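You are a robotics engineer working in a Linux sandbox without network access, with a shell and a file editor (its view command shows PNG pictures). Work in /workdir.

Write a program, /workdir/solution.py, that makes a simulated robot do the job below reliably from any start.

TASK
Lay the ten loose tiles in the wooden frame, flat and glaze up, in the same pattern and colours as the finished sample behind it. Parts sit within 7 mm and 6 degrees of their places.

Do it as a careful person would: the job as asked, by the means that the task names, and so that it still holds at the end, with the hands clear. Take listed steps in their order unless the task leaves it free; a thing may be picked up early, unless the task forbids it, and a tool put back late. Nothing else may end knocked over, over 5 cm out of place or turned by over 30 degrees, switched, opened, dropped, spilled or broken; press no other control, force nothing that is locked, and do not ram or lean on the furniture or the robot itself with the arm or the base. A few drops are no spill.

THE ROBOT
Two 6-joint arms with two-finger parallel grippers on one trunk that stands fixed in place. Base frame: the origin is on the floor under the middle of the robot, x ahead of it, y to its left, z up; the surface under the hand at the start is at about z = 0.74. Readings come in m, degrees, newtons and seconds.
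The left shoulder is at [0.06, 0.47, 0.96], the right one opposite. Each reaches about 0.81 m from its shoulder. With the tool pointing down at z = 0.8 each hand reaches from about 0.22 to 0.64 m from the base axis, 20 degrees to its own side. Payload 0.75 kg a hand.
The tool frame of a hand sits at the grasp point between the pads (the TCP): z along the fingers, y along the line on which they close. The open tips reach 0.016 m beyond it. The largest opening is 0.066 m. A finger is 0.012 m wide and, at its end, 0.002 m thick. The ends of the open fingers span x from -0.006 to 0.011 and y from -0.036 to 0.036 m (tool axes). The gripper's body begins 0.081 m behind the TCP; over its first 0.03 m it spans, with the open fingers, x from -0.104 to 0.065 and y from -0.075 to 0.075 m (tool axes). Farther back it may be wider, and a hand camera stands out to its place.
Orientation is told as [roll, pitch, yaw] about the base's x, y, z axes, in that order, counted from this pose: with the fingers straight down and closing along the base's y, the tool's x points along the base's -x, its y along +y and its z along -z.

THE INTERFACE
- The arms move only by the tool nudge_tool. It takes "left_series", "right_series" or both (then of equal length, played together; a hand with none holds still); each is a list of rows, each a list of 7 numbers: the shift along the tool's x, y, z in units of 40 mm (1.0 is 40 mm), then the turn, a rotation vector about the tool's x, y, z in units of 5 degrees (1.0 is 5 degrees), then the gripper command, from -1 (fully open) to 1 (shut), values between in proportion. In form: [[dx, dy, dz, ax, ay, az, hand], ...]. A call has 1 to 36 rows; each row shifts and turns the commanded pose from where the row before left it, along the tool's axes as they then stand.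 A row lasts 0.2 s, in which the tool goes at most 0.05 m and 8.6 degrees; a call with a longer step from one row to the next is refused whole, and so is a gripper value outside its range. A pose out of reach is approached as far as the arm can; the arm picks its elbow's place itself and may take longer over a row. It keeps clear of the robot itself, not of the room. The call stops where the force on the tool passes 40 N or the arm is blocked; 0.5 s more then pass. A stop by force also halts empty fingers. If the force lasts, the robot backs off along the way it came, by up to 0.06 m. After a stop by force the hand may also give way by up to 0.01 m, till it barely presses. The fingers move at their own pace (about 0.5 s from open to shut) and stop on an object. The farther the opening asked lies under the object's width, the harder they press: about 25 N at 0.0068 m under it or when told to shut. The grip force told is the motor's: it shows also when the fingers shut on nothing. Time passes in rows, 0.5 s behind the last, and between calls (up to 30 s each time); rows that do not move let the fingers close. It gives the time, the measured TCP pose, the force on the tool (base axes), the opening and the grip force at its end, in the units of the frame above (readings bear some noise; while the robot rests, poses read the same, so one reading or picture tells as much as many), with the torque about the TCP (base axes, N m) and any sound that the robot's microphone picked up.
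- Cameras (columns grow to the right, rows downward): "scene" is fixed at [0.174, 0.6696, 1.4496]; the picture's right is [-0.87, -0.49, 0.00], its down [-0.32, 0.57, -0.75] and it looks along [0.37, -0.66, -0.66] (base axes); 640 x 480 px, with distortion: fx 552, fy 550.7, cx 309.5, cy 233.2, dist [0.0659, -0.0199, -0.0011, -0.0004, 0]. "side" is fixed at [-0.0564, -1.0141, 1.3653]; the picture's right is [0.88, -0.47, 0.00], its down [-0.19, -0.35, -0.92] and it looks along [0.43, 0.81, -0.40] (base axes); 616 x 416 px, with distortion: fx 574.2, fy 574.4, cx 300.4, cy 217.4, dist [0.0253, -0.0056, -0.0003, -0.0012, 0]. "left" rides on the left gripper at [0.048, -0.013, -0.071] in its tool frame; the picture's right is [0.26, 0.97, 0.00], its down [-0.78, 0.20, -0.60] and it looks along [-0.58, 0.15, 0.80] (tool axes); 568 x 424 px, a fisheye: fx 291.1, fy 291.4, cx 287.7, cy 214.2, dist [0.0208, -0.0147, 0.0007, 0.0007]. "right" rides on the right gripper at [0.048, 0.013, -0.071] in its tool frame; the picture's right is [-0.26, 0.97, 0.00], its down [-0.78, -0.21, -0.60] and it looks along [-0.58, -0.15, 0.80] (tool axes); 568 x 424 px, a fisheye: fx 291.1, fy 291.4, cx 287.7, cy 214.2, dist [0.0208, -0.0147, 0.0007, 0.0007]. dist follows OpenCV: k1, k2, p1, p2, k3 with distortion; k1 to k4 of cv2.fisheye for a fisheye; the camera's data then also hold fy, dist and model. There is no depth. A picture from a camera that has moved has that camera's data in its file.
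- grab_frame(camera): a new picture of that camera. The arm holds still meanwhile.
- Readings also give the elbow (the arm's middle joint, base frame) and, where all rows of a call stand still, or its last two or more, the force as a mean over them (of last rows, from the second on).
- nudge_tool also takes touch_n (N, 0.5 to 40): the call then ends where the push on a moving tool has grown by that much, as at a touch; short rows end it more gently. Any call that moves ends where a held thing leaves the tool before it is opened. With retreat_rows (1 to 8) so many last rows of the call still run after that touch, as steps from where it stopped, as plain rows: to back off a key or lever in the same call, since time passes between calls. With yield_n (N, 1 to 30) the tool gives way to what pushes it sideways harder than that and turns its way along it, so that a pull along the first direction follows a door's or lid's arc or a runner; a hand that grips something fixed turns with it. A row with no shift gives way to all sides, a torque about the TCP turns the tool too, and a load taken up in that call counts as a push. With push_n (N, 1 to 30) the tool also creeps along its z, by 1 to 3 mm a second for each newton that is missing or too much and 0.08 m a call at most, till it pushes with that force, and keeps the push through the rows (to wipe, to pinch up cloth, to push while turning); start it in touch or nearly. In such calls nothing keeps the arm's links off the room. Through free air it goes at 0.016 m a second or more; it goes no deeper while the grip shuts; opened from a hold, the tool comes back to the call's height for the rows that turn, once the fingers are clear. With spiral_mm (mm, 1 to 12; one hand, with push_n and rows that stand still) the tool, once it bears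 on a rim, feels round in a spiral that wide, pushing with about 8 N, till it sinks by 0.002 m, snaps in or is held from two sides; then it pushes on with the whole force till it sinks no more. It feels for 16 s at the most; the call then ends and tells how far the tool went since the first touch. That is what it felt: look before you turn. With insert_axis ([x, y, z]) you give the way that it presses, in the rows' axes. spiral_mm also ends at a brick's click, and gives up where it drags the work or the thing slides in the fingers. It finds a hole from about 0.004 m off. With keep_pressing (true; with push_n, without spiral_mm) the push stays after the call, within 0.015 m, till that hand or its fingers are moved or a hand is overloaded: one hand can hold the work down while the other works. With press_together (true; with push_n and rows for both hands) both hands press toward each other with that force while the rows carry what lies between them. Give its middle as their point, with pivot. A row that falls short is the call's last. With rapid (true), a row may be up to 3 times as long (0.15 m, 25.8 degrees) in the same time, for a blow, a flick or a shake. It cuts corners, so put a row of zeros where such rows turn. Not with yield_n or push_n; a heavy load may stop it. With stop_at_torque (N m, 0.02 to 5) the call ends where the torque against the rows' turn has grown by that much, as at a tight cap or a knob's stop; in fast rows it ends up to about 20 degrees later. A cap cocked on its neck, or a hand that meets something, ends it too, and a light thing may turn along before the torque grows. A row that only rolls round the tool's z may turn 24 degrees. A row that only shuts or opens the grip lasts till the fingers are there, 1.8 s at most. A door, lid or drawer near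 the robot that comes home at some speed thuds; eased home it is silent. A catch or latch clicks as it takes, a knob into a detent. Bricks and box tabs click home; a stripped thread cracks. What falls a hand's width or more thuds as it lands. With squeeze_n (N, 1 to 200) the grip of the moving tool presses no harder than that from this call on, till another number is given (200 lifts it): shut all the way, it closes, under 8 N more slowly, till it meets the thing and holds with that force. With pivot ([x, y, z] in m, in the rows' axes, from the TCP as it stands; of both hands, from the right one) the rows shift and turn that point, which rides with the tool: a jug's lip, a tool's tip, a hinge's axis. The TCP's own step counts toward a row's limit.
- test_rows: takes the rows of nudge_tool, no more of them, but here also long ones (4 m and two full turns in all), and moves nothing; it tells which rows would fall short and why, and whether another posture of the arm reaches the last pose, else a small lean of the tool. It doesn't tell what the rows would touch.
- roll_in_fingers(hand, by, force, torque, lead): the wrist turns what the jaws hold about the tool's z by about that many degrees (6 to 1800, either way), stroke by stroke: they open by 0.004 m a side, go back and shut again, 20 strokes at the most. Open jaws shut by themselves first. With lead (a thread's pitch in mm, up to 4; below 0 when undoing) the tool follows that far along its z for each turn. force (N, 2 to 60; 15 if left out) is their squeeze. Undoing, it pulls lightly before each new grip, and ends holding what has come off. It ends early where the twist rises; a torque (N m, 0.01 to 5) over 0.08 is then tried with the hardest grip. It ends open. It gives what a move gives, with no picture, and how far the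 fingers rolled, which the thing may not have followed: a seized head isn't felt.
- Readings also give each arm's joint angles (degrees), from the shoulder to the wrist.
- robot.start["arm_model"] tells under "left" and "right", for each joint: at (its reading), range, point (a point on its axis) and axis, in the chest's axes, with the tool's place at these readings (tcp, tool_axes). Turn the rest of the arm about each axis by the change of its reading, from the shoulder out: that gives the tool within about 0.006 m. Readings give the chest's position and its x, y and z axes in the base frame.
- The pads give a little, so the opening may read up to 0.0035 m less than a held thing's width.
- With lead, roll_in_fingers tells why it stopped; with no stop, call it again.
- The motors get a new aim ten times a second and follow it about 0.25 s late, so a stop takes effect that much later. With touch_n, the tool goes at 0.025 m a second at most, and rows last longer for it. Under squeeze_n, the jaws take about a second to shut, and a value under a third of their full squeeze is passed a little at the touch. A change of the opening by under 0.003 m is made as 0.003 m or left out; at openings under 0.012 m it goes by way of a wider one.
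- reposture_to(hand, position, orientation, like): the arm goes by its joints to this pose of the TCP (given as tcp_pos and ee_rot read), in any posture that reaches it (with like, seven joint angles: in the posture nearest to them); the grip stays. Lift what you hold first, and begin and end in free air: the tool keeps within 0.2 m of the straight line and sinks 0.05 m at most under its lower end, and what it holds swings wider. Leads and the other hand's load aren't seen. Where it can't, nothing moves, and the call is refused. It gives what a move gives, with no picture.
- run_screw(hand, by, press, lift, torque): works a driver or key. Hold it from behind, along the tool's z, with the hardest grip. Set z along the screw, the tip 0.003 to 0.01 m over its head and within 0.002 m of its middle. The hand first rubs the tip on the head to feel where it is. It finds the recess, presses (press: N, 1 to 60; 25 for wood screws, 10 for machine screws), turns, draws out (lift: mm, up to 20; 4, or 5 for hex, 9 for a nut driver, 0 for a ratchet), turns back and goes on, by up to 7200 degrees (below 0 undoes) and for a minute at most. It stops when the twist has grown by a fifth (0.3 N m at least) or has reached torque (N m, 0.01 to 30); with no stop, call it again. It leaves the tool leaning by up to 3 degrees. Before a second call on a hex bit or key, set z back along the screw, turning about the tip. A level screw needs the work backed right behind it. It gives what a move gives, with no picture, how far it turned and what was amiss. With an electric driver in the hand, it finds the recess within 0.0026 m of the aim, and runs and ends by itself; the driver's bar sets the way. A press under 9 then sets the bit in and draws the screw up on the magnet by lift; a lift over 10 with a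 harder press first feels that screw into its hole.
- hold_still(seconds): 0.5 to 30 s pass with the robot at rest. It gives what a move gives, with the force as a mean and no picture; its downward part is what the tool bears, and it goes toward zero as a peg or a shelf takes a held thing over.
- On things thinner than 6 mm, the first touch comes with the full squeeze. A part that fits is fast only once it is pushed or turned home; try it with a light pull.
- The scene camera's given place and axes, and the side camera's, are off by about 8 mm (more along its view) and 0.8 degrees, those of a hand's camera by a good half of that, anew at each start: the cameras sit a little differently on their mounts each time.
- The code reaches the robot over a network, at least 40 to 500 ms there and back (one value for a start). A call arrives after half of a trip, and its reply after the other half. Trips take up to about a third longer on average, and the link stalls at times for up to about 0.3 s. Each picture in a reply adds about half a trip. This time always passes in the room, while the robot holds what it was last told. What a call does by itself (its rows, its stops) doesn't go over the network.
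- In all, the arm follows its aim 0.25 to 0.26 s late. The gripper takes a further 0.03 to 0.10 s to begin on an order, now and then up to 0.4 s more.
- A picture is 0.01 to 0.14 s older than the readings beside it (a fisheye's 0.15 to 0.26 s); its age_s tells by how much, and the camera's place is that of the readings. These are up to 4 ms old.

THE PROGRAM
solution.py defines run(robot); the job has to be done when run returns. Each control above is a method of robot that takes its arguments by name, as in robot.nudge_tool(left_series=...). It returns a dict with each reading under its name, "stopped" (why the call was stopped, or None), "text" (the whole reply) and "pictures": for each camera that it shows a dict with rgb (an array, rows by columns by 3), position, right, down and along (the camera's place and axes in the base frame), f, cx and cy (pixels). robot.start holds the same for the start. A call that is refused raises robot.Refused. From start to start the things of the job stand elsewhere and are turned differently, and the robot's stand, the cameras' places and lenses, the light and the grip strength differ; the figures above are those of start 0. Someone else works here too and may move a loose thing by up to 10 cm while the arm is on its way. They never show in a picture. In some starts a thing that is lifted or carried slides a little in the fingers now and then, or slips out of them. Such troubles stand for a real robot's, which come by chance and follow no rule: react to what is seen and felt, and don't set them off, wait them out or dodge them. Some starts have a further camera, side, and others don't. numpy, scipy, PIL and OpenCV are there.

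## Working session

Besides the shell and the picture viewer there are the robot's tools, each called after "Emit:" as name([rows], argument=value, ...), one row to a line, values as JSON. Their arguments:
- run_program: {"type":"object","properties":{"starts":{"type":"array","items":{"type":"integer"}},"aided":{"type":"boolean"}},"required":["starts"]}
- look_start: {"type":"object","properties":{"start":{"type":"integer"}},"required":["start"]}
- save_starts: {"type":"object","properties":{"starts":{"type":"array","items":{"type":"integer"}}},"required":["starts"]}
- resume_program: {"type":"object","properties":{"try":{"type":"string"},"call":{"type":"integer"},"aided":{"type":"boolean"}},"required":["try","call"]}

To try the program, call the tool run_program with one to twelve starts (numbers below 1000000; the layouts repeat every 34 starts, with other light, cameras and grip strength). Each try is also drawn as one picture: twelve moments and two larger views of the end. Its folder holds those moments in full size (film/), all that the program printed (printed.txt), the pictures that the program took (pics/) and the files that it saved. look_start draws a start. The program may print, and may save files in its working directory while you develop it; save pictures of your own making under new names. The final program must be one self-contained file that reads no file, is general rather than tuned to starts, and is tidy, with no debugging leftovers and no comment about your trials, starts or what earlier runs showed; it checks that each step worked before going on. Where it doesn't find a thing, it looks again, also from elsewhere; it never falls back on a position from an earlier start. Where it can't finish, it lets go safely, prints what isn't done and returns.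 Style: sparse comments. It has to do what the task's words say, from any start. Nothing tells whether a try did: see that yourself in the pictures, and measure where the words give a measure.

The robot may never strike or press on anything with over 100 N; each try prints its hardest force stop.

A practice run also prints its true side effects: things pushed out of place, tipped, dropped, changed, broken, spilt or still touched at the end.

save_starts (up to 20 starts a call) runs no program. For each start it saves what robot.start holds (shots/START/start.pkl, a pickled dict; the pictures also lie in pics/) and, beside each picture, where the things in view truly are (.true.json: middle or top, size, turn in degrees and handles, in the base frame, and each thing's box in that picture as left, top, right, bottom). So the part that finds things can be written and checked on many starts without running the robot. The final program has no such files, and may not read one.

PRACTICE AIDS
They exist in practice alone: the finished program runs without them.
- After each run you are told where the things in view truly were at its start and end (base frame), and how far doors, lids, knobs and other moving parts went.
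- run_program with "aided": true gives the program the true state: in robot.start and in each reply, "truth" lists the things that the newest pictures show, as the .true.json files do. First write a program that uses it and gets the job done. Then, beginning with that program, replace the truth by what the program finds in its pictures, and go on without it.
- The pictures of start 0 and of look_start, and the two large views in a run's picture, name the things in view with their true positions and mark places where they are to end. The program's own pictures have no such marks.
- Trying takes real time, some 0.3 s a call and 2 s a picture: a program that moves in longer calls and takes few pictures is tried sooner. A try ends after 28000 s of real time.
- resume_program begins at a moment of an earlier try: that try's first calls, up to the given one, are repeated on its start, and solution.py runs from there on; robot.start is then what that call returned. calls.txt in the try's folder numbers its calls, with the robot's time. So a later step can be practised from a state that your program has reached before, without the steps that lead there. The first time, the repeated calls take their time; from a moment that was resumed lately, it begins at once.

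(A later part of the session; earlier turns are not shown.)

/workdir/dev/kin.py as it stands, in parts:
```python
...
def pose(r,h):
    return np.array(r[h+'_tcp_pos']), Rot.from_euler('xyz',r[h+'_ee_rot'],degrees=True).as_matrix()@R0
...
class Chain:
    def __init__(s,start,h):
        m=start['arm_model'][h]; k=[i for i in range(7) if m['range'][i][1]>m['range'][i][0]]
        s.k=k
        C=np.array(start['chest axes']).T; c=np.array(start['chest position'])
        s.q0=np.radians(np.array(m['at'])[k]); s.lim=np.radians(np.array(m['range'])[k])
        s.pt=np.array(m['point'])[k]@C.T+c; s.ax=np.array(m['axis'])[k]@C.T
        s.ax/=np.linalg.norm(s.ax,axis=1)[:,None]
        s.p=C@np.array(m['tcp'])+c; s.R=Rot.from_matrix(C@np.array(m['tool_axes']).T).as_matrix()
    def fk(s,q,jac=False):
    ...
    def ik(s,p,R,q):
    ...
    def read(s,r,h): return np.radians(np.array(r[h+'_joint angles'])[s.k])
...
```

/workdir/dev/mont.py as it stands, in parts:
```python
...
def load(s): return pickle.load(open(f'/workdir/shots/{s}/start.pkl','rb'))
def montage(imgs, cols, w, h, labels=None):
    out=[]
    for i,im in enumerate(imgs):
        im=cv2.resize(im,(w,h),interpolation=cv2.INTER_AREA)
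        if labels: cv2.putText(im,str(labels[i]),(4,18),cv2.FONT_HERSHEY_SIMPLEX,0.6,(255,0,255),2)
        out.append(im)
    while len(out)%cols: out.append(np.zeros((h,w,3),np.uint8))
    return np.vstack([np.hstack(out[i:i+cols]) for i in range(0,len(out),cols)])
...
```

```bash
cd /workdir; python3 - <<'EOF'
import sys; sys.path.insert(0,'/workdir/dev')
from kin import *; from mont import *
st,log,steps=pickle.load(open('runs/005_start0/log.pkl','rb'))
ims=[f['pictures'][h]['rgb'] for h,r,f in log if h=='right']
print(len(ims))
cv2.imwrite('view/a.png',montage(ims[:4]+ims[5:7]+ims[8:14],4,480,360,list(range(4))+[5,6]+list(range(8,14)))[:,:,::-1])
for run in ('005_start0','005_start8'):
    st,log,steps=pickle.load(open(f'runs/{run}/log.pkl','rb'))
    ch=Chain(st,'right')
    S=[s for s in steps if s[0]=='right'][-68:-1]
    for i,(h,p,R,r) in enumerate(S):
        if run=='005_start8' and i>0: break
        q=ch.read(r,h); qc=ch.ik(p,R,q); qm=ch.ik(*pose(r,h),q)
        if i==0: q0=qc
        J=ch.fk(q,True)[2]; tau=J.T@np.r_[r['right_ft_force'],r['right_torque']]
        j=max(0,(i-1)//11)
        print(j,'%.1f'%np.degrees(qc-q0)[j],np.degrees(qm-qc).round(2),tau.round(2))
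EOF
```

```text
17
0 0.0 [-0.14 -0.49  0.37  0.58 -0.17 -0.54] [-0.76  0.26  1.9   0.28  1.31  0.07]
0 1.0 [ 0.04 -0.22 -0.04  0.11  0.24  0.02] [-0.56 -0.58  0.33  0.03  0.58  0.07]
0 1.2 [-0.13 -0.22  0.01 -0.04  0.19  0.16] [-0.69  0.35  1.41  0.05  1.06 -0.05]
0 1.4 [-0.24 -0.17 -0.05  0.23  0.2  -0.12] [-1.01  0.75  2.31  0.17  1.53 -0.04]
0 1.2 [-0.04 -0.17 -0.06  0.26  0.16 -0.23] [-0.74  0.27  1.68  0.13  1.26 -0.  ]
0 1.0 [ 0.01 -0.1  -0.21  0.34  0.15 -0.43] [-0.22 -0.34 -0.04 -0.14  0.25 -0.03]
0 0.6 [ 0.05 -0.11 -0.2   0.47  0.15 -0.4 ] [-0.17 -0.27  0.99  0.04  0.8  -0.07]
0 0.2 [ 0.24 -0.18 -0.04  0.04  0.03 -0.01] [-0.57 -0.3   0.6   0.05  0.6   0.03]
0 -0.2 [ 0.1  -0.16 -0.1   0.21  0.04 -0.09] [-0.05 -0.14  0.16 -0.06  0.21 -0.05]
0 -0.6 [ 0.04 -0.11 -0.14  0.34  0.03 -0.21] [-0.09 -0.33  0.7   0.05  0.61 -0.04]
0 -1.0 [ 0.09 -0.12 -0.18  0.23  0.06 -0.13] [-0.86 -0.39  0.73  0.02  0.77  0.03]
0 0.0 [-0.11 -0.13 -0.22  0.29  0.33 -0.19] [-0.68 -0.27  1.34  0.11  1.1   0.02]
1 1.0 [-0.07 -0.22 -0.33  0.19  0.28 -0.06] [-0.52 -0.48  0.83  0.01  0.87 -0.02]
1 1.2 [-0.06 -0.29 -0.27  0.11  0.09  0.17] [-0.39 -1.17 -0.36 -0.09  0.31  0.06]
1 1.4 [-0.06 -0.07 -0.37  0.27  0.36 -0.04] [-0.74  0.27  2.08  0.21  1.46 -0.03]
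1 1.2 [-0.07  0.2  -0.76  0.39  0.71 -0.27] [-0.7   0.81  2.52  0.27  1.59 -0.05]
1 1.0 [-0.08  0.38 -0.7   0.41  0.26 -0.28] [ 0.32 -1.1  -1.17 -0.2  -0.4   0.01]
1 0.6 [-0.08  0.78 -0.7   0.41  0.26 -0.28] [ 0.38  0.29 -0.6  -0.1  -0.63 -0.07]
1 0.2 [-0.08  1.17 -0.7   0.42  0.27 -0.29] [ 0.38  0.29 -0.97 -0.01 -0.94  0.04]
1 -0.2 [-0.04  1.56 -0.69  0.26  0.31 -0.07] [ 1.1  -0.18 -2.28 -0.17 -1.72  0.01]
1 -0.6 [-0.06  1.68 -0.66  0.45  0.37 -0.23] [ 0.41  1.89 -0.3   0.09 -1.09  0.01]
1 -1.0 [-0.05  1.63 -0.74  0.45  0.44 -0.13] [ 1.01  0.6  -1.85 -0.02 -1.66  0.04]
1 -0.0 [-0.05  0.57 -0.39  0.28 -0.04 -0.22] [ 0.32 -0.16 -1.3  -0.2  -0.9  -0.  ]
2 1.0 [-0.07  0.56 -0.74  0.34  0.13 -0.32] [ 0.44 -0.51 -0.81 -0.11 -0.58 -0.03]
2 1.2 [-0.05  0.53 -0.8   0.27  0.1  -0.3 ] [ 0.49  0.11 -1.09 -0.14 -0.92 -0.05]
2 1.4 [-0.07  0.62 -0.53  0.27 -0.04 -0.15] [ 0.61 -1.17 -1.94 -0.18 -0.98  0.04]
2 1.2 [-0.07  0.59 -0.28  0.25 -0.06 -0.13] [-0.19  0.7   0.16  0.03 -0.18  0.  ]
2 1.0 [-0.08  0.63 -0.22  0.37  0.19 -0.34] [ 0.13  1.24  1.42  0.23  0.48 -0.06]
2 0.6 [-0.07  0.57 -0.42  0.37  0.51 -0.37] [0.05 1.03 0.93 0.25 0.31 0.01]
2 0.2 [-0.06  0.52 -0.29  0.32  0.63 -0.3 ] [-0.19  0.8   0.97  0.08  0.49 -0.05]
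2 -0.2 [-0.07  0.59 -0.12  0.52  0.17 -0.35] [-0.3   0.72  1.32  0.25  0.69  0.01]
2 -0.6 [-0.03  0.53  0.14  0.07  0.33  0.04] [0.23 1.57 1.36 0.41 0.45 0.02]
2 -1.0 [-0.08  0.49  0.08  0.2   0.37 -0.14] [ 0.19  0.71  0.8   0.12  0.4  -0.05]
2 0.0 [-0.09  0.46 -0.8   0.3   0.28 -0.09] [ 0.22 -0.31 -1.03 -0.23 -0.69 -0.05]
3 1.0 [-0.08  0.52 -0.74 -0.14  0.31 -0.13] [ 0.34 -0.53 -1.21 -0.28 -0.64 -0.07]
3 1.2 [-0.04  0.5  -0.68  0.3   0.34 -0.25] [ 0.2   0.3  -0.   -0.06 -0.11 -0.07]
3 1.4 [-0.06  0.51 -0.73  0.25  0.41 -0.37] [ 0.17 -0.3  -0.28 -0.09 -0.13 -0.05]
3 1.2 [-0.06  0.51 -0.73  0.45  0.41 -0.37] [ 0.56 -0.12 -0.38 -0.01 -0.32 -0.03]
3 1.0 [-0.05  0.5  -0.71  0.64  0.39 -0.35] [ 0.33  0.18 -0.15 -0.01 -0.27 -0.03]
3 0.6 [-0.06  0.49 -0.69  0.75  0.43 -0.58] [-0.27 -0.49 -0.62 -0.11 -0.2   0.05]
3 0.2 [-0.07  0.5  -0.66  0.33  0.35  0.02] [ 0.28 -0.16 -0.94 -0.07 -0.61  0.02]
3 -0.2 [-0.07  0.51 -0.7   0.59  0.43 -0.06] [ 0.13 -0.25 -1.05 -0.07 -0.69  0.05]
3 -0.6 [-0.07  0.47 -0.61  0.85  0.33 -0.29] [ 0.04 -0.12 -0.38 -0.   -0.21  0.05]
3 -1.0 [-0.07  0.48 -0.56 -0.02  0.27 -0.01] [ 0.37 -0.66 -1.53 -0.15 -0.84  0.06]
3 -0.0 [-0.08  0.48 -0.57  0.23  0.28 -0.25] [ 1.36 -0.44 -1.5  -0.04 -1.04  0.  ]
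4 1.0 [-0.09  0.49 -0.59  0.27 -0.17 -0.13] [ 0.5  -0.52 -1.25 -0.03 -0.92  0.05]
4 1.2 [-0.07  0.52 -0.6   0.26 -0.05 -0.1 ] [ 0.25 -0.25 -1.1  -0.12 -0.88  0.03]
4 1.4 [-0.05  0.55 -0.66  0.22 -0.12 -0.07] [ 0.26 -0.01 -0.65 -0.05 -0.63 -0.01]
4 1.2 [-0.06  0.5  -0.53  0.21 -0.04 -0.12] [ 0.03 -0.74 -1.29 -0.24 -0.8   0.02]
4 1.0 [-0.09  0.43 -0.45  0.25  0.33 -0.33] [-0.59  0.94  1.39  0.1   0.68 -0.04]
4 0.6 [-0.06  0.44 -0.52  0.2   0.04 -0.3 ] [-0.24  0.43 -0.21 -0.12 -0.3  -0.04]
4 0.2 [-0.05  0.44 -0.53  0.18  0.51 -0.2 ] [-0.62  0.99  1.71  0.18  0.91 -0.03]
4 -0.2 [-0.07  0.45 -0.49 -0.04  0.38 -0.05] [ 0.44 -0.83 -1.72 -0.18 -0.94  0.04]
4 -0.6 [-0.07  0.46 -0.5   0.47  0.54 -0.45] [ 0.19  0.15 -0.08 -0.02 -0.03 -0.03]
4 -1.0 [-0.04  0.43 -0.43  0.21  0.53 -0.42] [-0.07 -0.56 -0.55 -0.07 -0.09  0.05]
4 -0.0 [-0.04  0.45 -0.48  0.18  0.26  0.  ] [ 0.11  0.11  0.14  0.11 -0.06  0.03]
5 1.0 [-0.06  0.43 -0.45  0.46  0.25 -0.86] [ 0.04  0.19 -0.07 -0.08 -0.16 -0.06]
5 1.2 [-0.05  0.47 -0.53  0.03  0.35  0.03] [ 0.33 -0.02 -0.31 -0.01 -0.26 -0.02]
5 1.4 [-0.04  0.46 -0.5   0.02  0.33 -0.15] [-0.35  0.61  0.43 -0.05  0.12 -0.04]
5 1.2 [-0.04  0.46 -0.5   0.02  0.33  0.05] [ 0.35 -0.69 -0.51 -0.08 -0.2  -0.02]
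5 1.0 [-0.04  0.46 -0.5   0.02  0.33  0.25] [-0.1   0.06 -0.07 -0.1  -0.06 -0.03]
5 0.6 [-0.04  0.42 -0.44 -0.11  0.27  0.57] [-0.15 -0.09 -0.65 -0.04 -0.42  0.06]
5 0.2 [-0.04  0.47 -0.49  0.32  0.25 -0.2 ] [ 0.08  0.38 -0.17 -0.08 -0.25 -0.05]
5 -0.2 [-0.04  0.46 -0.48  0.18  0.25  0.21] [ 0.26 -0.51 -1.33 -0.11 -0.85  0.03]
5 -0.6 [-0.05  0.46 -0.44  0.16  0.23  0.62] [ 0.32 -0.46 -1.19 -0.08 -0.76  0.04]
5 -1.0 [-0.05  0.46 -0.46  0.43  0.25 -0.39] [ 0.04  0.35  0.44  0.07  0.13 -0.02]
5 0.0 [-0.06  0.46 -0.49  0.17  0.3  -0.09] [-0.06  0.26  0.29  0.03  0.14 -0.  ]
0 0.0 [-0.4   0.52  0.93 -0.35 -0.18 -0.35] [-0.92  0.67  2.31  0.3   1.48 -0.01]
```

View /workdir/view/a.png

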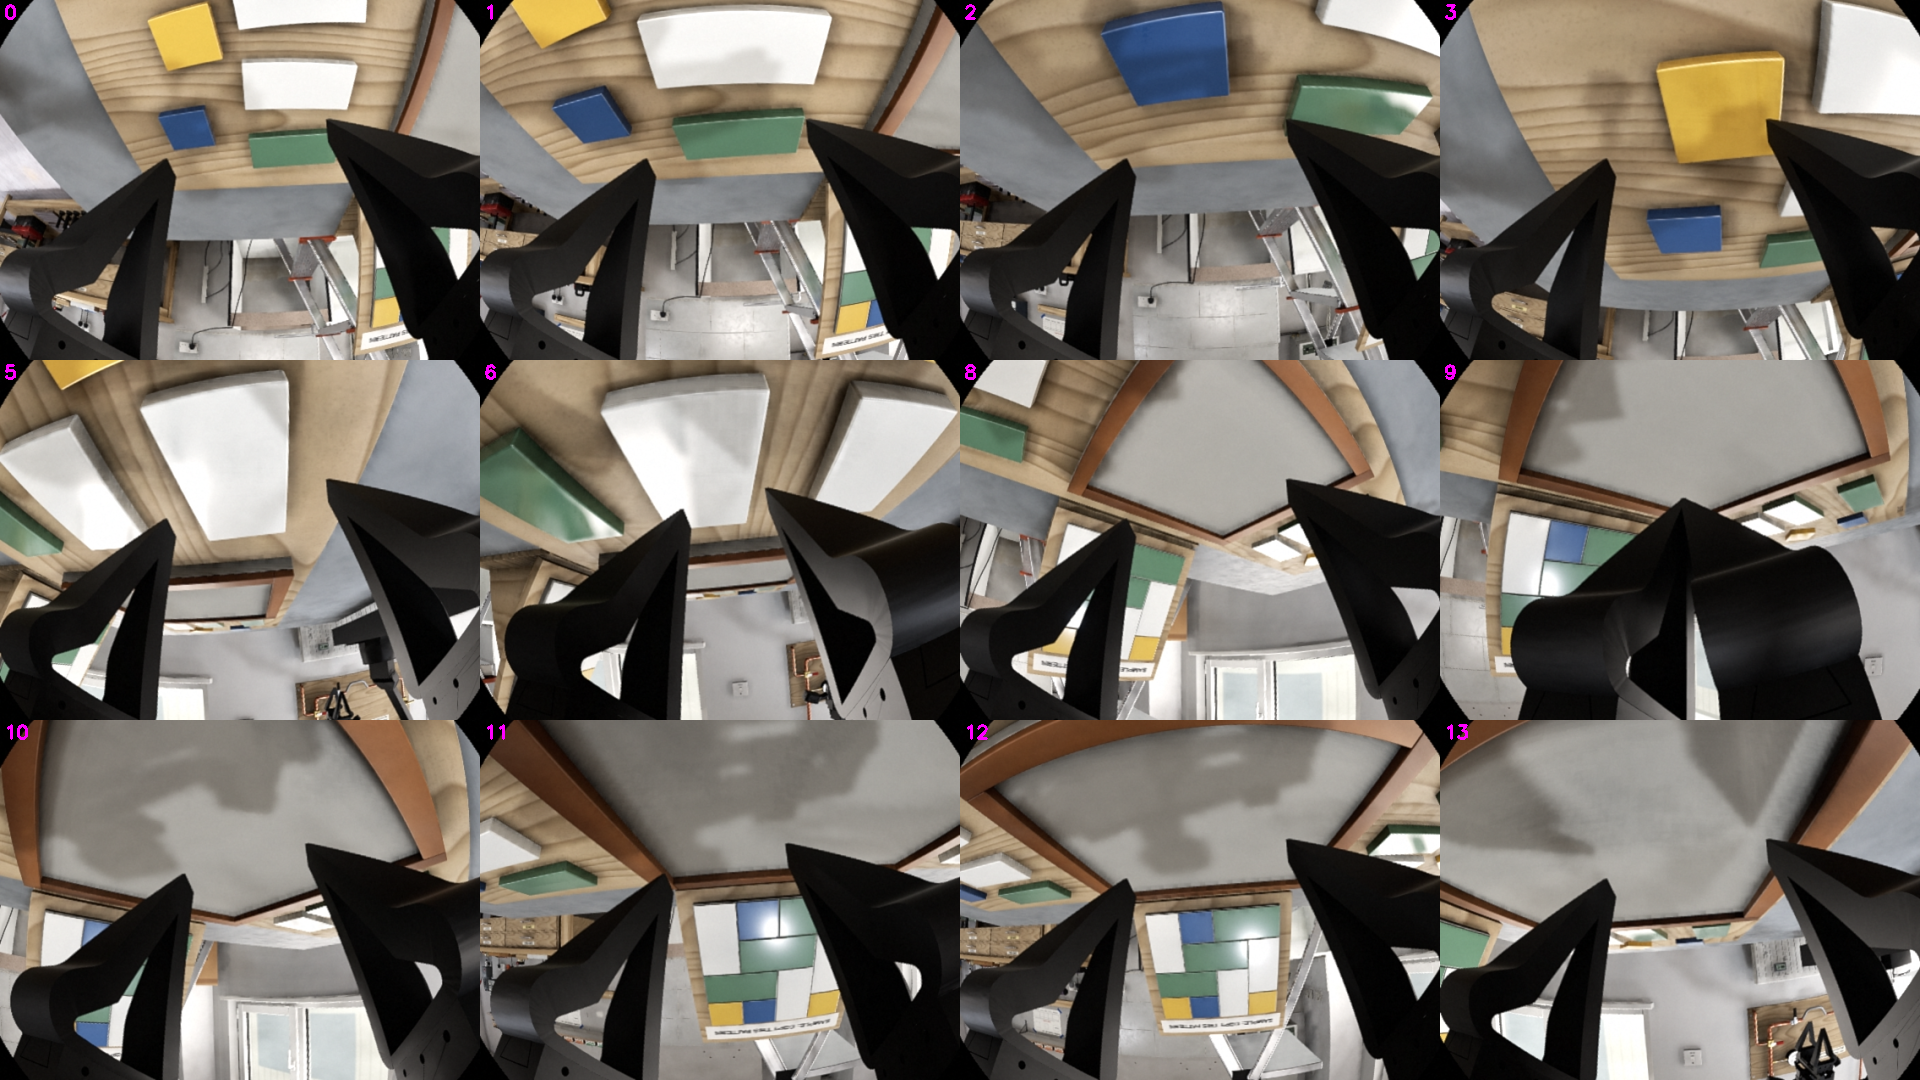

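```bash
cd /workdir; python3 - <<'EOF'
import sys; sys.path.insert(0,'/workdir/dev')
from kin import *; from mont import *
st,log,steps=pickle.load(open('runs/005_start0/log.pkl','rb'))
ims=[f['pictures'][h]['rgb'] for h,r,f in log if h=='right']
def z(im,x,y,w=160,h=120,g=1): return (255*(cv2.resize(im[y:y+h,x:x+w],None,fx=4,fy=4,interpolation=cv2.INTER_CUBIC)/255.)**g).astype(np.uint8)
a=np.hstack([z(ims[2],160,0),z(ims[5],220,0),z(ims[3],290,50)])
b=np.hstack([z(ims[12],0,30),z(ims[9],210,130,g=0.5),z(ims[12],110,150,g=0.5)])
cv2.imwrite('view/a.png',np.vstack([a,b])[:,:,::-1])
EOF
```

```text
(no output)
```

View /workdir/view/a.png

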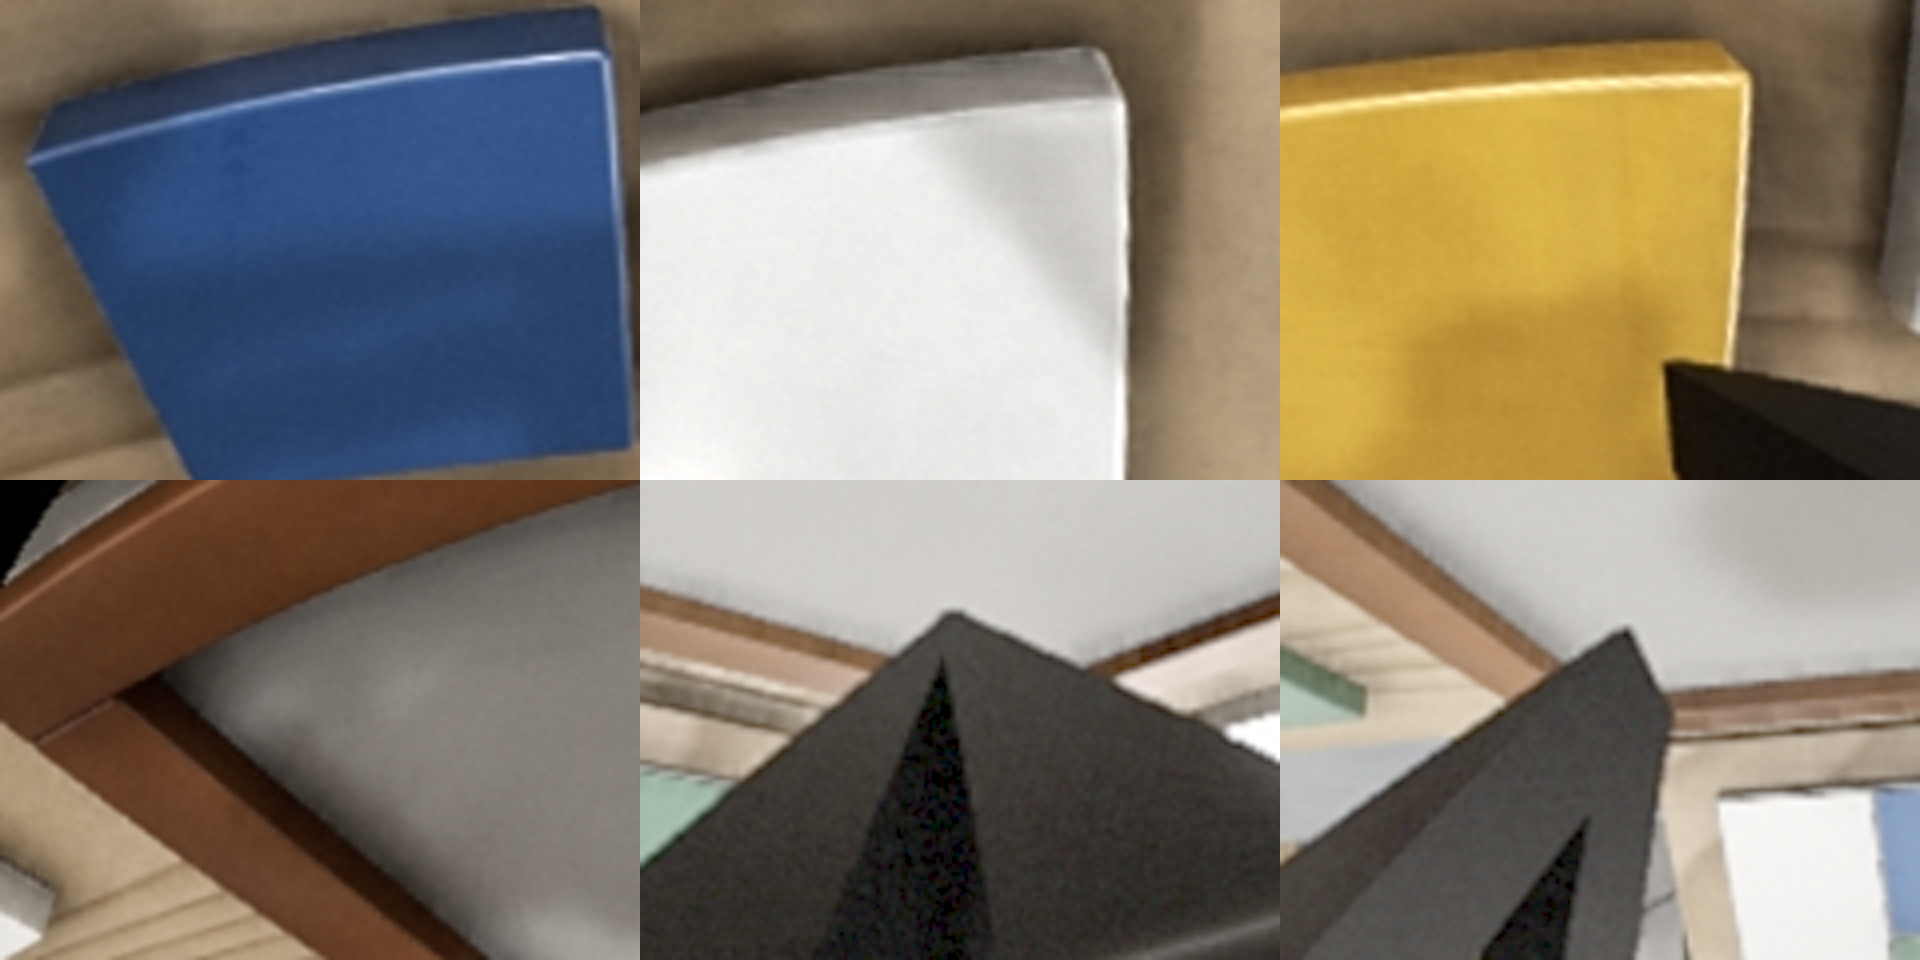

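```bash
cd /workdir; cat > dev/vis0.py <<'EOF'
import numpy as np, cv2
from scipy.spatial.transform import Rotation as Rot
def rv2m(v): return Rot.from_rotvec(v).as_matrix()
def m2rv(M): return Rot.from_matrix(M).as_rotvec()
def rotz(a): return rv2m([0,0,a])
PAINT={'wood':[(190,163,122),(130,105,75)],'rail':[(135,78,45),(80,45,25)],'floor':[(145,143,138),(100,98,95)],
 'white':[(232,232,229),(155,152,146)],'yellow':[(215,172,55),(170,128,42)],'green':[(88,135,98),(52,80,57)],'blue':[(48,80,140),(33,46,82)]}
TONE=np.array([[.2,.2,.2],[1,-1,0],[.5,.5,-1]]).T*[1,.8,.8]
def tone(rgb): return np.log(np.asarray(rgb,np.float32)+14)@TONE.astype(np.float32)
class View:
    def __init__(s,pic):
        s.rgb=pic['rgb'].astype(np.float32); s.h,s.w=s.rgb.shape[:2]
        s.f=np.array([pic['f'],pic.get('fy',pic['f'])]); s.c=np.array([pic['cx'],pic['cy']])
        s.k=np.array(pic.get('dist',[0]*5),float); s.fish=pic.get('model')=='fisheye'
        s.t=np.array(pic['position'],float); s.R=Rot.from_matrix(np.array([pic['right'],pic['down'],pic['along']]).T).as_matrix()
        b=cv2.GaussianBlur(s.rgb,(0,0),1); top=b.max(2); level=np.percentile(top,75)
        dark=((top<0.3*level)&(top-b.min(2)<0.09*level)).astype(np.uint8)
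        dark=cv2.morphologyEx(dark,cv2.MORPH_OPEN,np.ones((5,5),np.uint8))
        s.hidden=cv2.dilate(dark,np.ones((7,7),np.uint8)).astype(np.float32)
    def pixels(s,P): return s.lens((P-s.t)@s.R)
    def lens(s,C):
        k=s.k
        if s.fish:
            r=np.hypot(C[...,0],C[...,1])+1e-12; a=np.arctan2(r,C[...,2]); a2=np.minimum(a*a,2.2)
            return C[...,:2]*(a*(1+a2*(k[0]+a2*(k[1]+a2*(k[2]+a2*k[3]))))/r)[...,None]*s.f+s.c
        z=np.maximum(C[...,2],1e-3); x=C[...,0]/z; y=C[...,1]/z; r2=np.minimum(x*x+y*y,1.5)
        g=1+r2*(k[0]+r2*(k[1]+r2*k[4]))
        return np.stack([x*g+2*k[2]*x*y+k[3]*(r2+2*x*x),y*g+k[2]*(r2+2*y*y)+2*k[3]*x*y],-1)*s.f+s.c
    def rays(s,px):
        K=np.array([[s.f[0],0,s.c[0]],[0,s.f[1],s.c[1]],[0,0,1]]); p=np.asarray(px,float).reshape(-1,1,2)
        u=(cv2.fisheye.undistortPoints(p,K,s.k[:4]) if s.fish else cv2.undistortPoints(p,K,s.k)).reshape(-1,2)
        d=np.c_[u,np.ones(len(u))]
        return d/np.linalg.norm(d,axis=1)[:,None]@s.R.T
    def sample(s,img,px,fill=0):
        px=px.astype(np.float32)
        return cv2.remap(img,px[...,0],px[...,1],cv2.INTER_LINEAR,borderMode=cv2.BORDER_CONSTANT,borderValue=fill)
class Box:
    def __init__(s,p,R,half,paint): s.p=np.array(p,float); s.R=R; s.half=np.array(half,float); s.paint=paint
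def cast(o,D,boxes):
    best=np.full(len(D),np.inf); who=np.full(len(D),-1); side=np.zeros(len(D),int)
    for i,b in enumerate(boxes):
        d=D@b.R; d=np.where(np.abs(d)<1e-9,1e-9,d); q=(o-b.p)@b.R
        near=(-np.sign(d)*b.half-q)/d; far=(np.sign(d)*b.half-q)/d
        t=near.max(1); hit=(t<far.min(1))&(t>0)&(t<best)
        best[hit]=t[hit]; who[hit]=i; side[hit]=near.argmax(1)[hit]!=2
    return best,who,side
def outline(b,view,pitch):
    P=[];T=[];E=[]
    n=0
    for z in(1,-1):
        for ax in(0,1):
            for sg in(1,-1):
                n+=1
                out=sg*b.R[:,1-ax]; mid=b.p+out*b.half[1-ax]+z*b.R[:,2]*b.half[2]
                if z<0 and (view.t-mid)@out<0: continue
                u=np.linspace(-1,1,41)*(b.half[ax]-0.002); line=mid+u[:,None]*b.R[:,ax]
                px=view.pixels(line); L=np.r_[0,np.cumsum(np.linalg.norm(np.diff(px,axis=0),axis=1))]
                m=int(L[-1]/pitch)+1
                u=np.interp((np.arange(m)+.5)/m*L[-1],L,u)
                P.append(mid+u[:,None]*b.R[:,ax]);T.append(np.tile(b.R[:,ax],(m,1)));E.append(np.full(m,n))
    return np.vstack(P),np.vstack(T),np.concatenate(E)
def edges(view,boxes,use,reach,pitch=7,K=4):
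    parts=[outline(boxes[i],view,pitch) for i in use]
    P,T,E=[np.concatenate([p[k] for p in parts]) for k in range(3)]
    own=np.concatenate([np.full(len(p[0]),i) for i,p in zip(use,parts)])
    px=view.pixels(P); C=(P-view.t)@view.R
    ok=(px>3).all(1)&(px<[view.w-4,view.h-4]).all(1)&(C[:,2]>0.25*np.linalg.norm(C,axis=1))
    P,T,E,own,px=P[ok],T[ok],E[ok],own[ok],px[ok]
    if len(P)<4: return None
    t=view.pixels(P+T*1e-4)-px; t/=np.linalg.norm(t,axis=1)[:,None]; N=t[:,::-1]*[1,-1]
    pal=np.array([tone(PAINT[b.paint]) for b in boxes]+[tone(PAINT['wood'])])
    dist=np.linalg.norm(P-view.t,axis=1)
    _,w1,s1=cast(view.t,view.rays(px+N*1.2),boxes); _,w0,s0=cast(view.t,view.rays(px-N*1.2),boxes)
    d,_,_=cast(view.t,(P-view.t)/dist[:,None],boxes)
    step=pal[w1,s1]-pal[w0,s0]; size=np.linalg.norm(step,axis=1)
    ok=(d>dist-0.0015)&((w1==own)|(w0==own))&(size>0.1)
    P,T,E,own,px,N,t,step,size=[a[ok] for a in(P,T,E,own,px,N,t,step,size)]
    if len(P)<4: return None
    u=np.arange(-reach-3,reach+3.1,0.5)
    line=px[:,None]+u[None,:,None]*N[:,None]
    prof=sum(view.sample(view.rgb,line+a*t[:,None]) for a in(-1.5,0,1.5))/3
    bad=view.sample(view.hidden,line,1)>0
    f=tone(prof); e=(step/size[:,None]).astype(np.float32)
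    grad=prof[:,7:-5]-prof[:,5:-7]+prof[:,8:-4]-prof[:,4:-8]
    wide=(f[:,8:-4]+f[:,10:-2]-f[:,4:-8]-f[:,2:-10])/2
    g=np.linalg.norm(grad,axis=2)
    mag=np.linalg.norm(wide,axis=2)+1e-6; cos=(wide*e[:,None]).sum(2)/mag
    sc=np.clip((cos-.35)/.5,0,1)*np.clip(mag/(0.5*size[:,None])-.15,0,1)*~bad[:,6:-6]
    pk=np.zeros_like(g,bool); pk[:,1:-1]=(g[:,1:-1]>=g[:,:-2])&(g[:,1:-1]>g[:,2:])
    sc=sc*pk*np.clip(g/25,0,1)
    idx=np.argsort(-sc,axis=1)[:,:K]; r=np.arange(len(P))[:,None]
    i=np.clip(idx,1,g.shape[1]-2); a,b,c=g[r,i-1],g[r,i],g[r,i+1]
    off=u[6:-6][i]+0.5*np.clip(0.5*(a-c)/np.minimum(a-2*b+c,-1e-6),-1,1)
    return dict(P=P,N=N,px=px,own=own,edge=E,off=off,score=sc[r,idx],seen=~bad[:,len(u)//2])
def slopes(view,e):
    """pixel shift along each normal per metre that its point moves"""
    return np.stack([((view.pixels(e['P']+d*1e-5)-e['px'])*e['N']).sum(1)/1e-5 for d in np.eye(3)],1)
def solve(J,e,info,starts,sigmas,mean=None,unit=0.35):
    X=starts.copy(); off,sc=e['off'],e['score']; m=np.zeros(J.shape[1]) if mean is None else mean
    JJ=(J[:,:,None]*J[:,None]).reshape(len(J),-1)
    for sg in sigmas:
        r=off[None]-(X@J.T)[:,:,None]
        w=sc*np.exp(-0.5*np.minimum((r/sg)**2,60)); W=w.sum(2)
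        tgt=(w*off).sum(2)/(W+1e-9); W=W/(W+0.25)*unit/max(sg*sg/2,0.6)
        H=(W@JJ).reshape(len(X),*info.shape)+info
        X=np.linalg.solve(H,((W*tgt)@J+info@m)[...,None])[...,0]
    r=off[None]-(X@J.T)[:,:,None]
    fit=(sc*np.exp(-0.5*np.minimum((r/sigmas[-1])**2,60))).max(2)
    tot=fit.sum(1)*unit-0.5*np.einsum('si,ij,sj->s',X-m,info,X-m)*0.5
    b=tot.argmax()
    return X[b],fit[b],H[b],tgt[b],W[b]
def fit_camera(view,boxes,use,sp,sr,pivot=None,levels=((45,60),(14,20),(4,1),(3,1))):
    rng=np.random.default_rng(0); tot=np.zeros(6); sd=np.r_[[sp]*3,[sr]*3]
    for reach,n in levels:
        e=edges(view,boxes,use,reach,pitch=12 if reach>20 else 7)
        if e is None: return None
        pv=view.t.copy() if pivot is None else pivot
        S=slopes(view,e); J=-np.c_[S,np.cross(e['P']-pv,S)]
        st=rng.normal(size=(n,6))*sd; st[0]=0
        spread=np.sqrt(((st@J.T)**2).mean())+1e-9
        st*=min(1,reach*0.45/spread)
        sig=np.geomspace(max(reach/4,1),max(reach/25,1),10)
        x,fit,H,tgt,W=solve(J,e,np.diag(sd**-2.),st,sig,-tot)
        Q=rv2m(x[3:]); view.t=pv+Q@(view.t-pv)+x[:3]; view.R=Q@view.R; tot+=x
    e['fit']=fit;e['tgt']=tgt;e['W']=W;e['J']=J;e['x']=x
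    return e,H
def draw(view,boxes,e=None,k=1):
    im=cv2.resize(view.rgb.astype(np.uint8),None,fx=k,fy=k,interpolation=cv2.INTER_CUBIC)
    if e is not None:
        for p,f in zip(e['px'],e['fit']):
            cv2.circle(im,tuple(int(round(v*8)) for v in(p+.5)*k-.5),8*max(1,k//2)+3,(0,255,0) if f>0.3 else(255,0,0),-1,cv2.LINE_AA,3)
    return im
EOF
cat > dev/cal1.py <<'EOF'
import sys,json,time; sys.path.insert(0,'/workdir/dev')
from vis0 import *; from mont import *; import kin
def frame_boxes(c,yaw=0,inner=0.106,zf=0.764,zt=0.771,outer=0.122):
    R=rotz(yaw); B=[Box([c[0],c[1],(0.752+zf)/2],R,[outer,outer,(zf-0.752)/2],'floor')]
    for k in range(4):
        Q=R@rotz(k*np.pi/2)
        B.append(Box(np.r_[c[:2],(zf+zt)/2]+Q[:,0]*(inner+outer)/2,Q,[(outer-inner)/2,outer,(zt-zf)/2],'rail'))
    return B
def true_world(s,**k):
    t=json.load(open(f'/workdir/shots/{s%34}/pics/000_scene.true.json'))['things']
    tl=[x for x in t if x['name'] in('oblong tile','square tile')]
    v=View(load(s%34)['pictures']['scene'])
    cols=['green','blue','white','white','green','white','green','yellow','blue','yellow']
    B=[Box(x['centre'],rotz(np.radians(x['yaw'])),np.array(x['size'])/2,c) for x,c in zip(tl,cols)]
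    fr=[x for x in t if x['name']=='wooden frame']
    c=fr[0]['centre'] if fr else [0.595,0.01]
    return B+frame_boxes(np.array(c),**k)
if __name__=='__main__':
    out=[]
    for run,s in(('005_start0',0),('005_start1',1),('005_start8',8)):
        st,log,steps=pickle.load(open(f'/workdir/runs/{run}/log.pkl','rb'))
        B=true_world(s); ims=[]
        for h,r,f in log:
            v=View(f['pictures'][h]); t0,R0=v.t.copy(),v.R.copy(); T=time.time()
            if h=='scene': res=fit_camera(v,B,range(len(B)),0.01,0.02,levels=((20,40),(6,10),(3,1)))
            else: res=fit_camera(v,B,range(len(B)),0.01,0.06,pivot=None)
            e,H=res
            print(s,h,((v.t-t0)*1e3).round(1),np.degrees(m2rv(v.R@R0.T)).round(1),'%d %.2f %.2fs'%(e['seen'].sum(),e['fit'][e['seen']].mean(),time.time()-T))
            ims.append(draw(v,B,e)); out.append((s,h,r,f,v.t,v.R))
        cv2.imwrite(f'/workdir/view/c{s}.png',montage(ims[1:13],4,480,360,list(range(12)))[:,:,::-1])
        break
EOF
python3 dev/cal1.py
```

```text
0 scene [-5.3 -3.5 -0.1] [ 1.4 -0.2 -0.2] 405 0.77 0.07s
0 right [-3.6 -2.8 -3.7] [-5.5 -2.2  8.8] 353 0.70 0.07s
0 right [-4.  -0.3 -4.2] [-6.2 -2.   8.8] 375 0.65 0.07s
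0 right [-2.   4.9 -0.2] [-7.8  0.   8.3] 171 0.67 0.05s
0 right [-3.2 -3.3 -3.5] [-4.4 -1.2 10. ] 267 0.52 0.06s
0 right [ 1.5 -0.1 -4.4] [-4.9 -3.1  9.9] 447 0.60 0.10s
0 right [ 4.3  3.5 -4.6] [-3.2 -3.3  9.9] 462 0.64 0.09s
0 right [ 2.4  4.8 -7.2] [-3.8 -3.8  9. ] 447 0.62 0.09s
0 right [ 2.6  0.7 -5.3] [-5.  -3.8  9.3] 443 0.71 0.09s
0 right [-0.1 -1.9 -3.9] [-4.8 -4.5  8.4] 427 0.57 0.08s
0 right [-1.3  1.9 -3.5] [-5.5 -5.1  8.5] 353 0.58 0.07s
0 right [-1.  -0.4 -3.1] [-4.7 -4.9  8.8] 289 0.57 0.08s
0 right [-5.4  0.5 -2.6] [-6.  -3.7  8.2] 281 0.60 0.07s
0 right [-8.9 -0.9 -0.4] [-5.1 -4.1  8.2] 491 0.62 0.08s
0 right [-1.2  3.4 -7.7] [-3.1 -5.9  8.4] 265 0.64 0.06s
0 right [ 0.4  1.5 -2.3] [-3.2 -5.   8.7] 160 0.52 0.06s
0 right [-3.5  4.4 -4.1] [-5.9 -5.2  8. ] 364 0.62 0.06s
0 right [-1.7 -2.9 -2.8] [-4.8 -4.3  8.3] 604 0.64 0.09s
0 scene [-5.1 -2.9 -0.9] [ 1.4 -0.2 -0.2] 336 0.75 0.06s
0 left [-0.7  6.5  2.5] [-2.3  0.7  1.8] 340 0.63 0.07s
0 left [-0.2  6.6  2.4] [-2.   0.6  2.2] 401 0.53 0.08s
0 left [-0.7  7.5  4.2] [-2.1  0.7  2.3] 194 0.54 0.05s
0 left [-0.   5.8  3.7] [-1.9  0.4  2.5] 215 0.58 0.07s
0 left [2.4 5.7 3. ] [-1.4  0.4  2.9] 451 0.57 0.10s
0 left [4.  5.1 3.6] [-1.6  0.6  2.6] 460 0.57 0.09s
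0 left [5.8 5.2 3.7] [-1.9  0.5  2.3] 414 0.60 0.09s
0 left [4.3 8.2 3.7] [-2.   0.9  2. ] 507 0.60 0.08s
0 left [0.9 8.2 5.1] [-1.9  1.5  2. ] 395 0.63 0.08s
0 left [2.2 8.4 4.7] [-1.6  1.3  2.2] 397 0.65 0.07s
0 left [3.2 8.8 4.1] [-1.6  1.5  2.1] 277 0.71 0.07s
0 left [-1.  10.5  1.2] [-1.8  1.1  1.4] 255 0.59 0.06s
0 left [-0.2  6.5  3.1] [-1.2  1.8  1.9] 470 0.55 0.09s
0 left [4.4 7.5 4.9] [-1.7  1.1  2.4] 281 0.65 0.07s
0 left [-2.4 -0.2  1.2] [-1.2  0.   2.9] 148 0.50 0.07s
0 left [ 4.7 10.9  3.8] [-1.8  1.4  1.9] 379 0.66 0.07s
0 left [-0.6  6.3  3. ] [-1.7  1.3  1.6] 582 0.53 0.09s
0 scene [-7.  -3.6 -1.8] [ 1.4 -0.4 -0.2] 421 0.75 0.06s
```

View /workdir/view/c0.png

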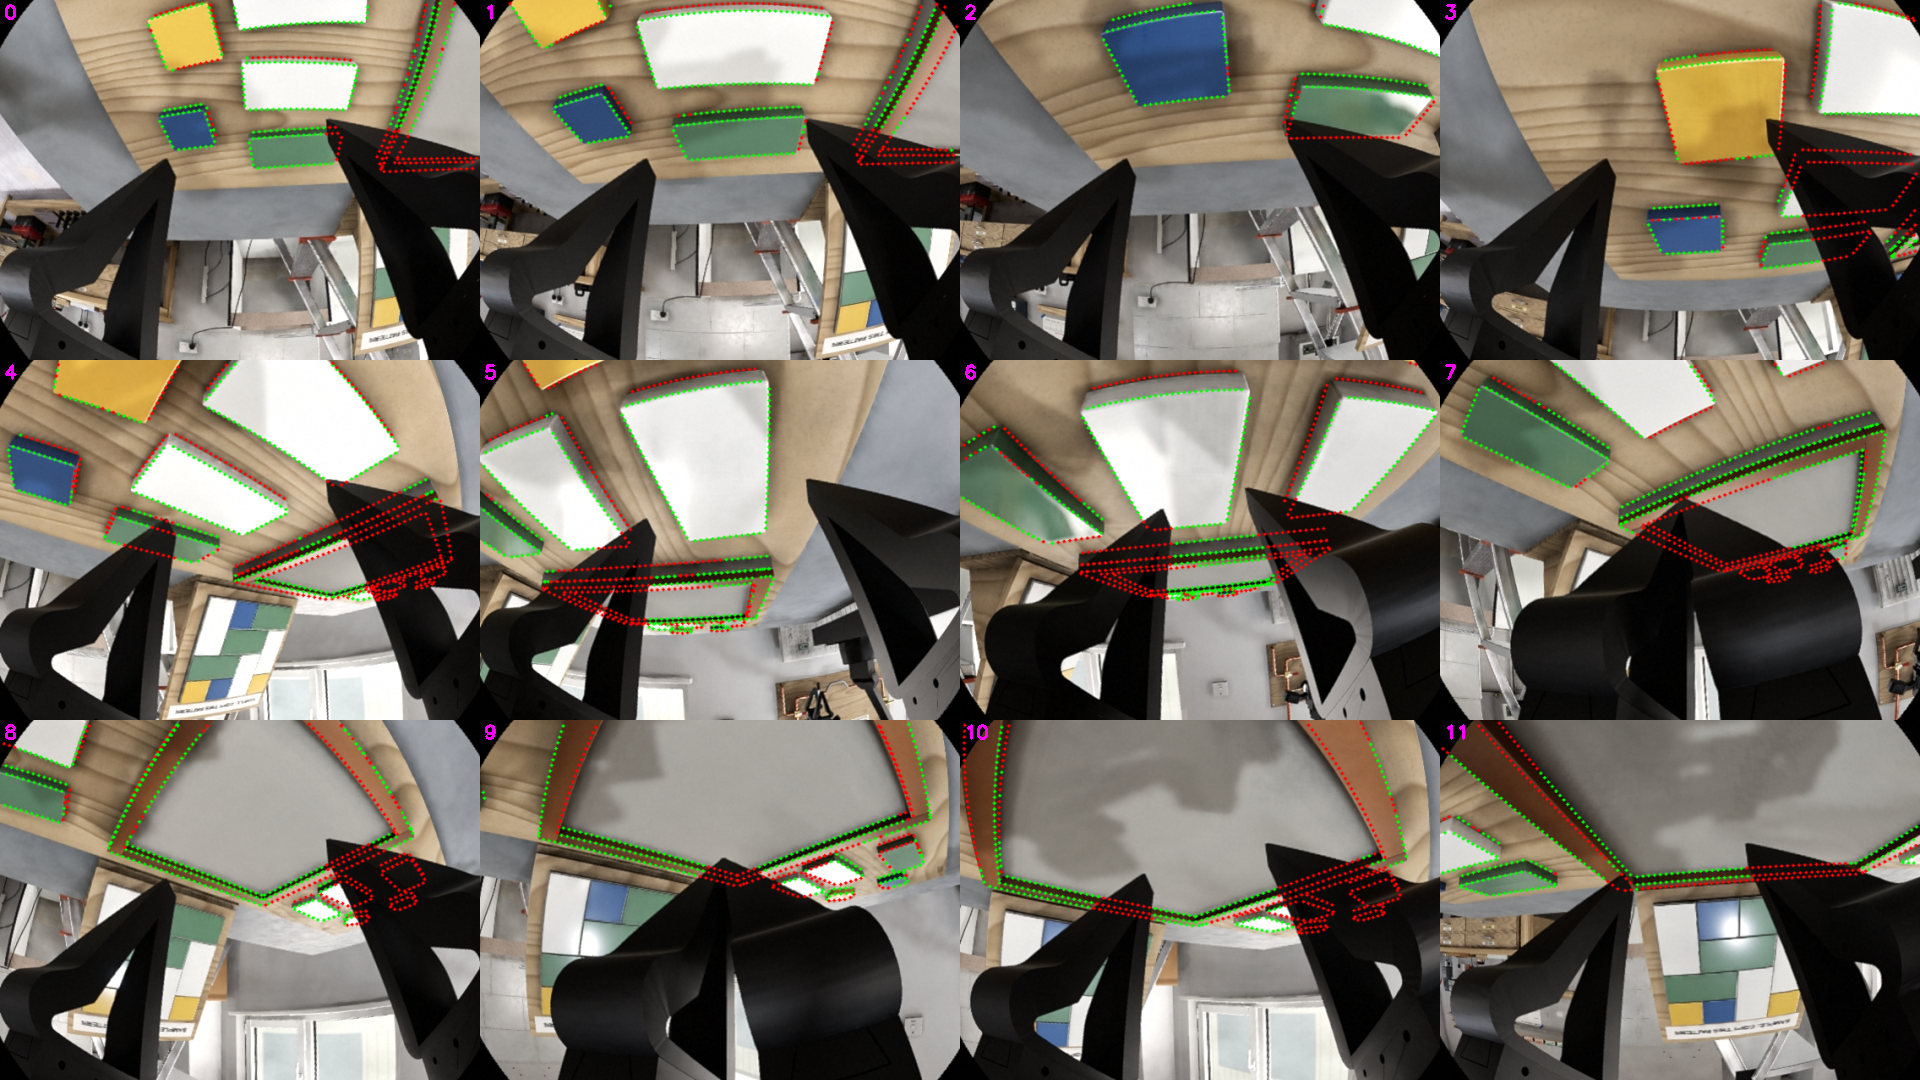

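```bash
cd /workdir; cat > dev/cal2.py <<'EOF'
from cal1 import *
data=[]
for run,s in(('005_start0',0),('005_start1',1),('005_start8',8)):
    st,log,steps=pickle.load(open(f'/workdir/runs/{run}/log.pkl','rb'))
    B=true_world(s)
    for h,r,f in log:
        if h=='scene': continue
        v=View(f['pictures'][h])
        e,H=fit_camera(v,B,range(len(B)),0.01,0.08,levels=((60,100),(14,20),(4,1),(3,1)))
        data.append((s,h,r,v))
W={s:true_world(s)[:10] for s in(0,1,8)}
def ba(par,sub):
    names=list(par); A=np.zeros((len(names),)*2); b=np.zeros(len(names)); tot=0;n=0
    for s,h,r,v in sub:
        c=np.array([0.595 if s==8 else 0.545,0.01])
        for t in W[s]: t.half=np.array([0.051 if t.half[0]>0.04 else 0.025,0.025,0.005])
        B=W[s]+frame_boxes(c,0,par['inner'],par['zf'],par['zt'],par['outer'])
        v.f=np.array([291.1,291.4])*(1+par['f']); v.c=np.array([287.7+par['cx'],214.2+par['cy']])
        res=fit_camera(v,B,range(len(B)),0.01,0.03,levels=((8,10),(4,1)))
        e,H=res; P=e['P']; S=slopes(v,e); d=P-np.r_[c,0]
        fr=e['own']>=10; ax=np.abs(d[:,:2]).argmax(1); m=np.abs(d[:,:2]).max(1); out=np.zeros_like(P); out[np.arange(len(P)),ax]=np.sign(d[np.arange(len(P)),ax])
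        so=(S*out).sum(1); px=e['px']
        col={'inner':so*fr*(np.abs(m-par['inner'])<1e-4),'outer':so*fr*(np.abs(m-par['outer'])<1e-4),'zf':S[:,2]*fr*(np.abs(P[:,2]-par['zf'])<1e-5),'zt':S[:,2]*fr*(np.abs(P[:,2]-par['zt'])<1e-5),
             'f':((px-v.c)*e['N']).sum(1),'cx':e['N'][:,0],'cy':e['N'][:,1]}
        G=np.stack([col[k] for k in names],1); J=e['J']; w=e['W']; rr=e['tgt']-J@e['x']
        Hi=np.linalg.inv(J.T@(J*w[:,None])+np.eye(6)*1e-3); G2=G-J@Hi@(J.T@(G*w[:,None]))
        A+=G2.T@(G2*w[:,None]); b+=G2.T@(w*rr); tot+=e['fit'].sum(); n+=e['seen'].sum()
    return names,A,b,tot/n
for s0 in(0,1,8):
  for h0 in('left','right'):
    par=dict(inner=0.105,outer=0.122,zf=0.763,zt=0.771,f=0,cx=0,cy=0)
    for it in range(7):
        names,A,b,q=ba(par,[d for d in data if d[0]==s0 and d[1]==h0])
        d=np.linalg.solve(A+1e-6*np.eye(7),b)*1.5
        for k,x in zip(names,d): par[k]+=x
    print(s0,h0,{k:round(float(v),4) for k,v in par.items()},round(q,3))
EOF
cd dev; python3 cal2.py
```

```text
0 left {'inner': 0.105, 'outer': 0.1219, 'zf': 0.7627, 'zt': 0.7711, 'f': 0.0022, 'cx': -1.1762, 'cy': -0.2105} 0.543
0 right {'inner': 0.1045, 'outer': 0.1218, 'zf': 0.7643, 'zt': 0.7711, 'f': -0.0011, 'cx': -1.1568, 'cy': 0.665} 0.667
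1 left {'inner': 0.1049, 'outer': 0.122, 'zf': 0.7636, 'zt': 0.771, 'f': 0.0032, 'cx': -2.4346, 'cy': 0.3645} 0.656
1 right {'inner': 0.1047, 'outer': 0.1219, 'zf': 0.7638, 'zt': 0.7711, 'f': -0.0025, 'cx': -1.8353, 'cy': 0.501} 0.662
8 left {'inner': 0.1047, 'outer': 0.1216, 'zf': 0.7635, 'zt': 0.7708, 'f': -0.0018, 'cx': 0.9055, 'cy': 0.3753} 0.653
8 right {'inner': 0.1043, 'outer': 0.1218, 'zf': 0.7641, 'zt': 0.7707, 'f': -0.0034, 'cx': -1.3195, 'cy': -0.1085} 0.616
```

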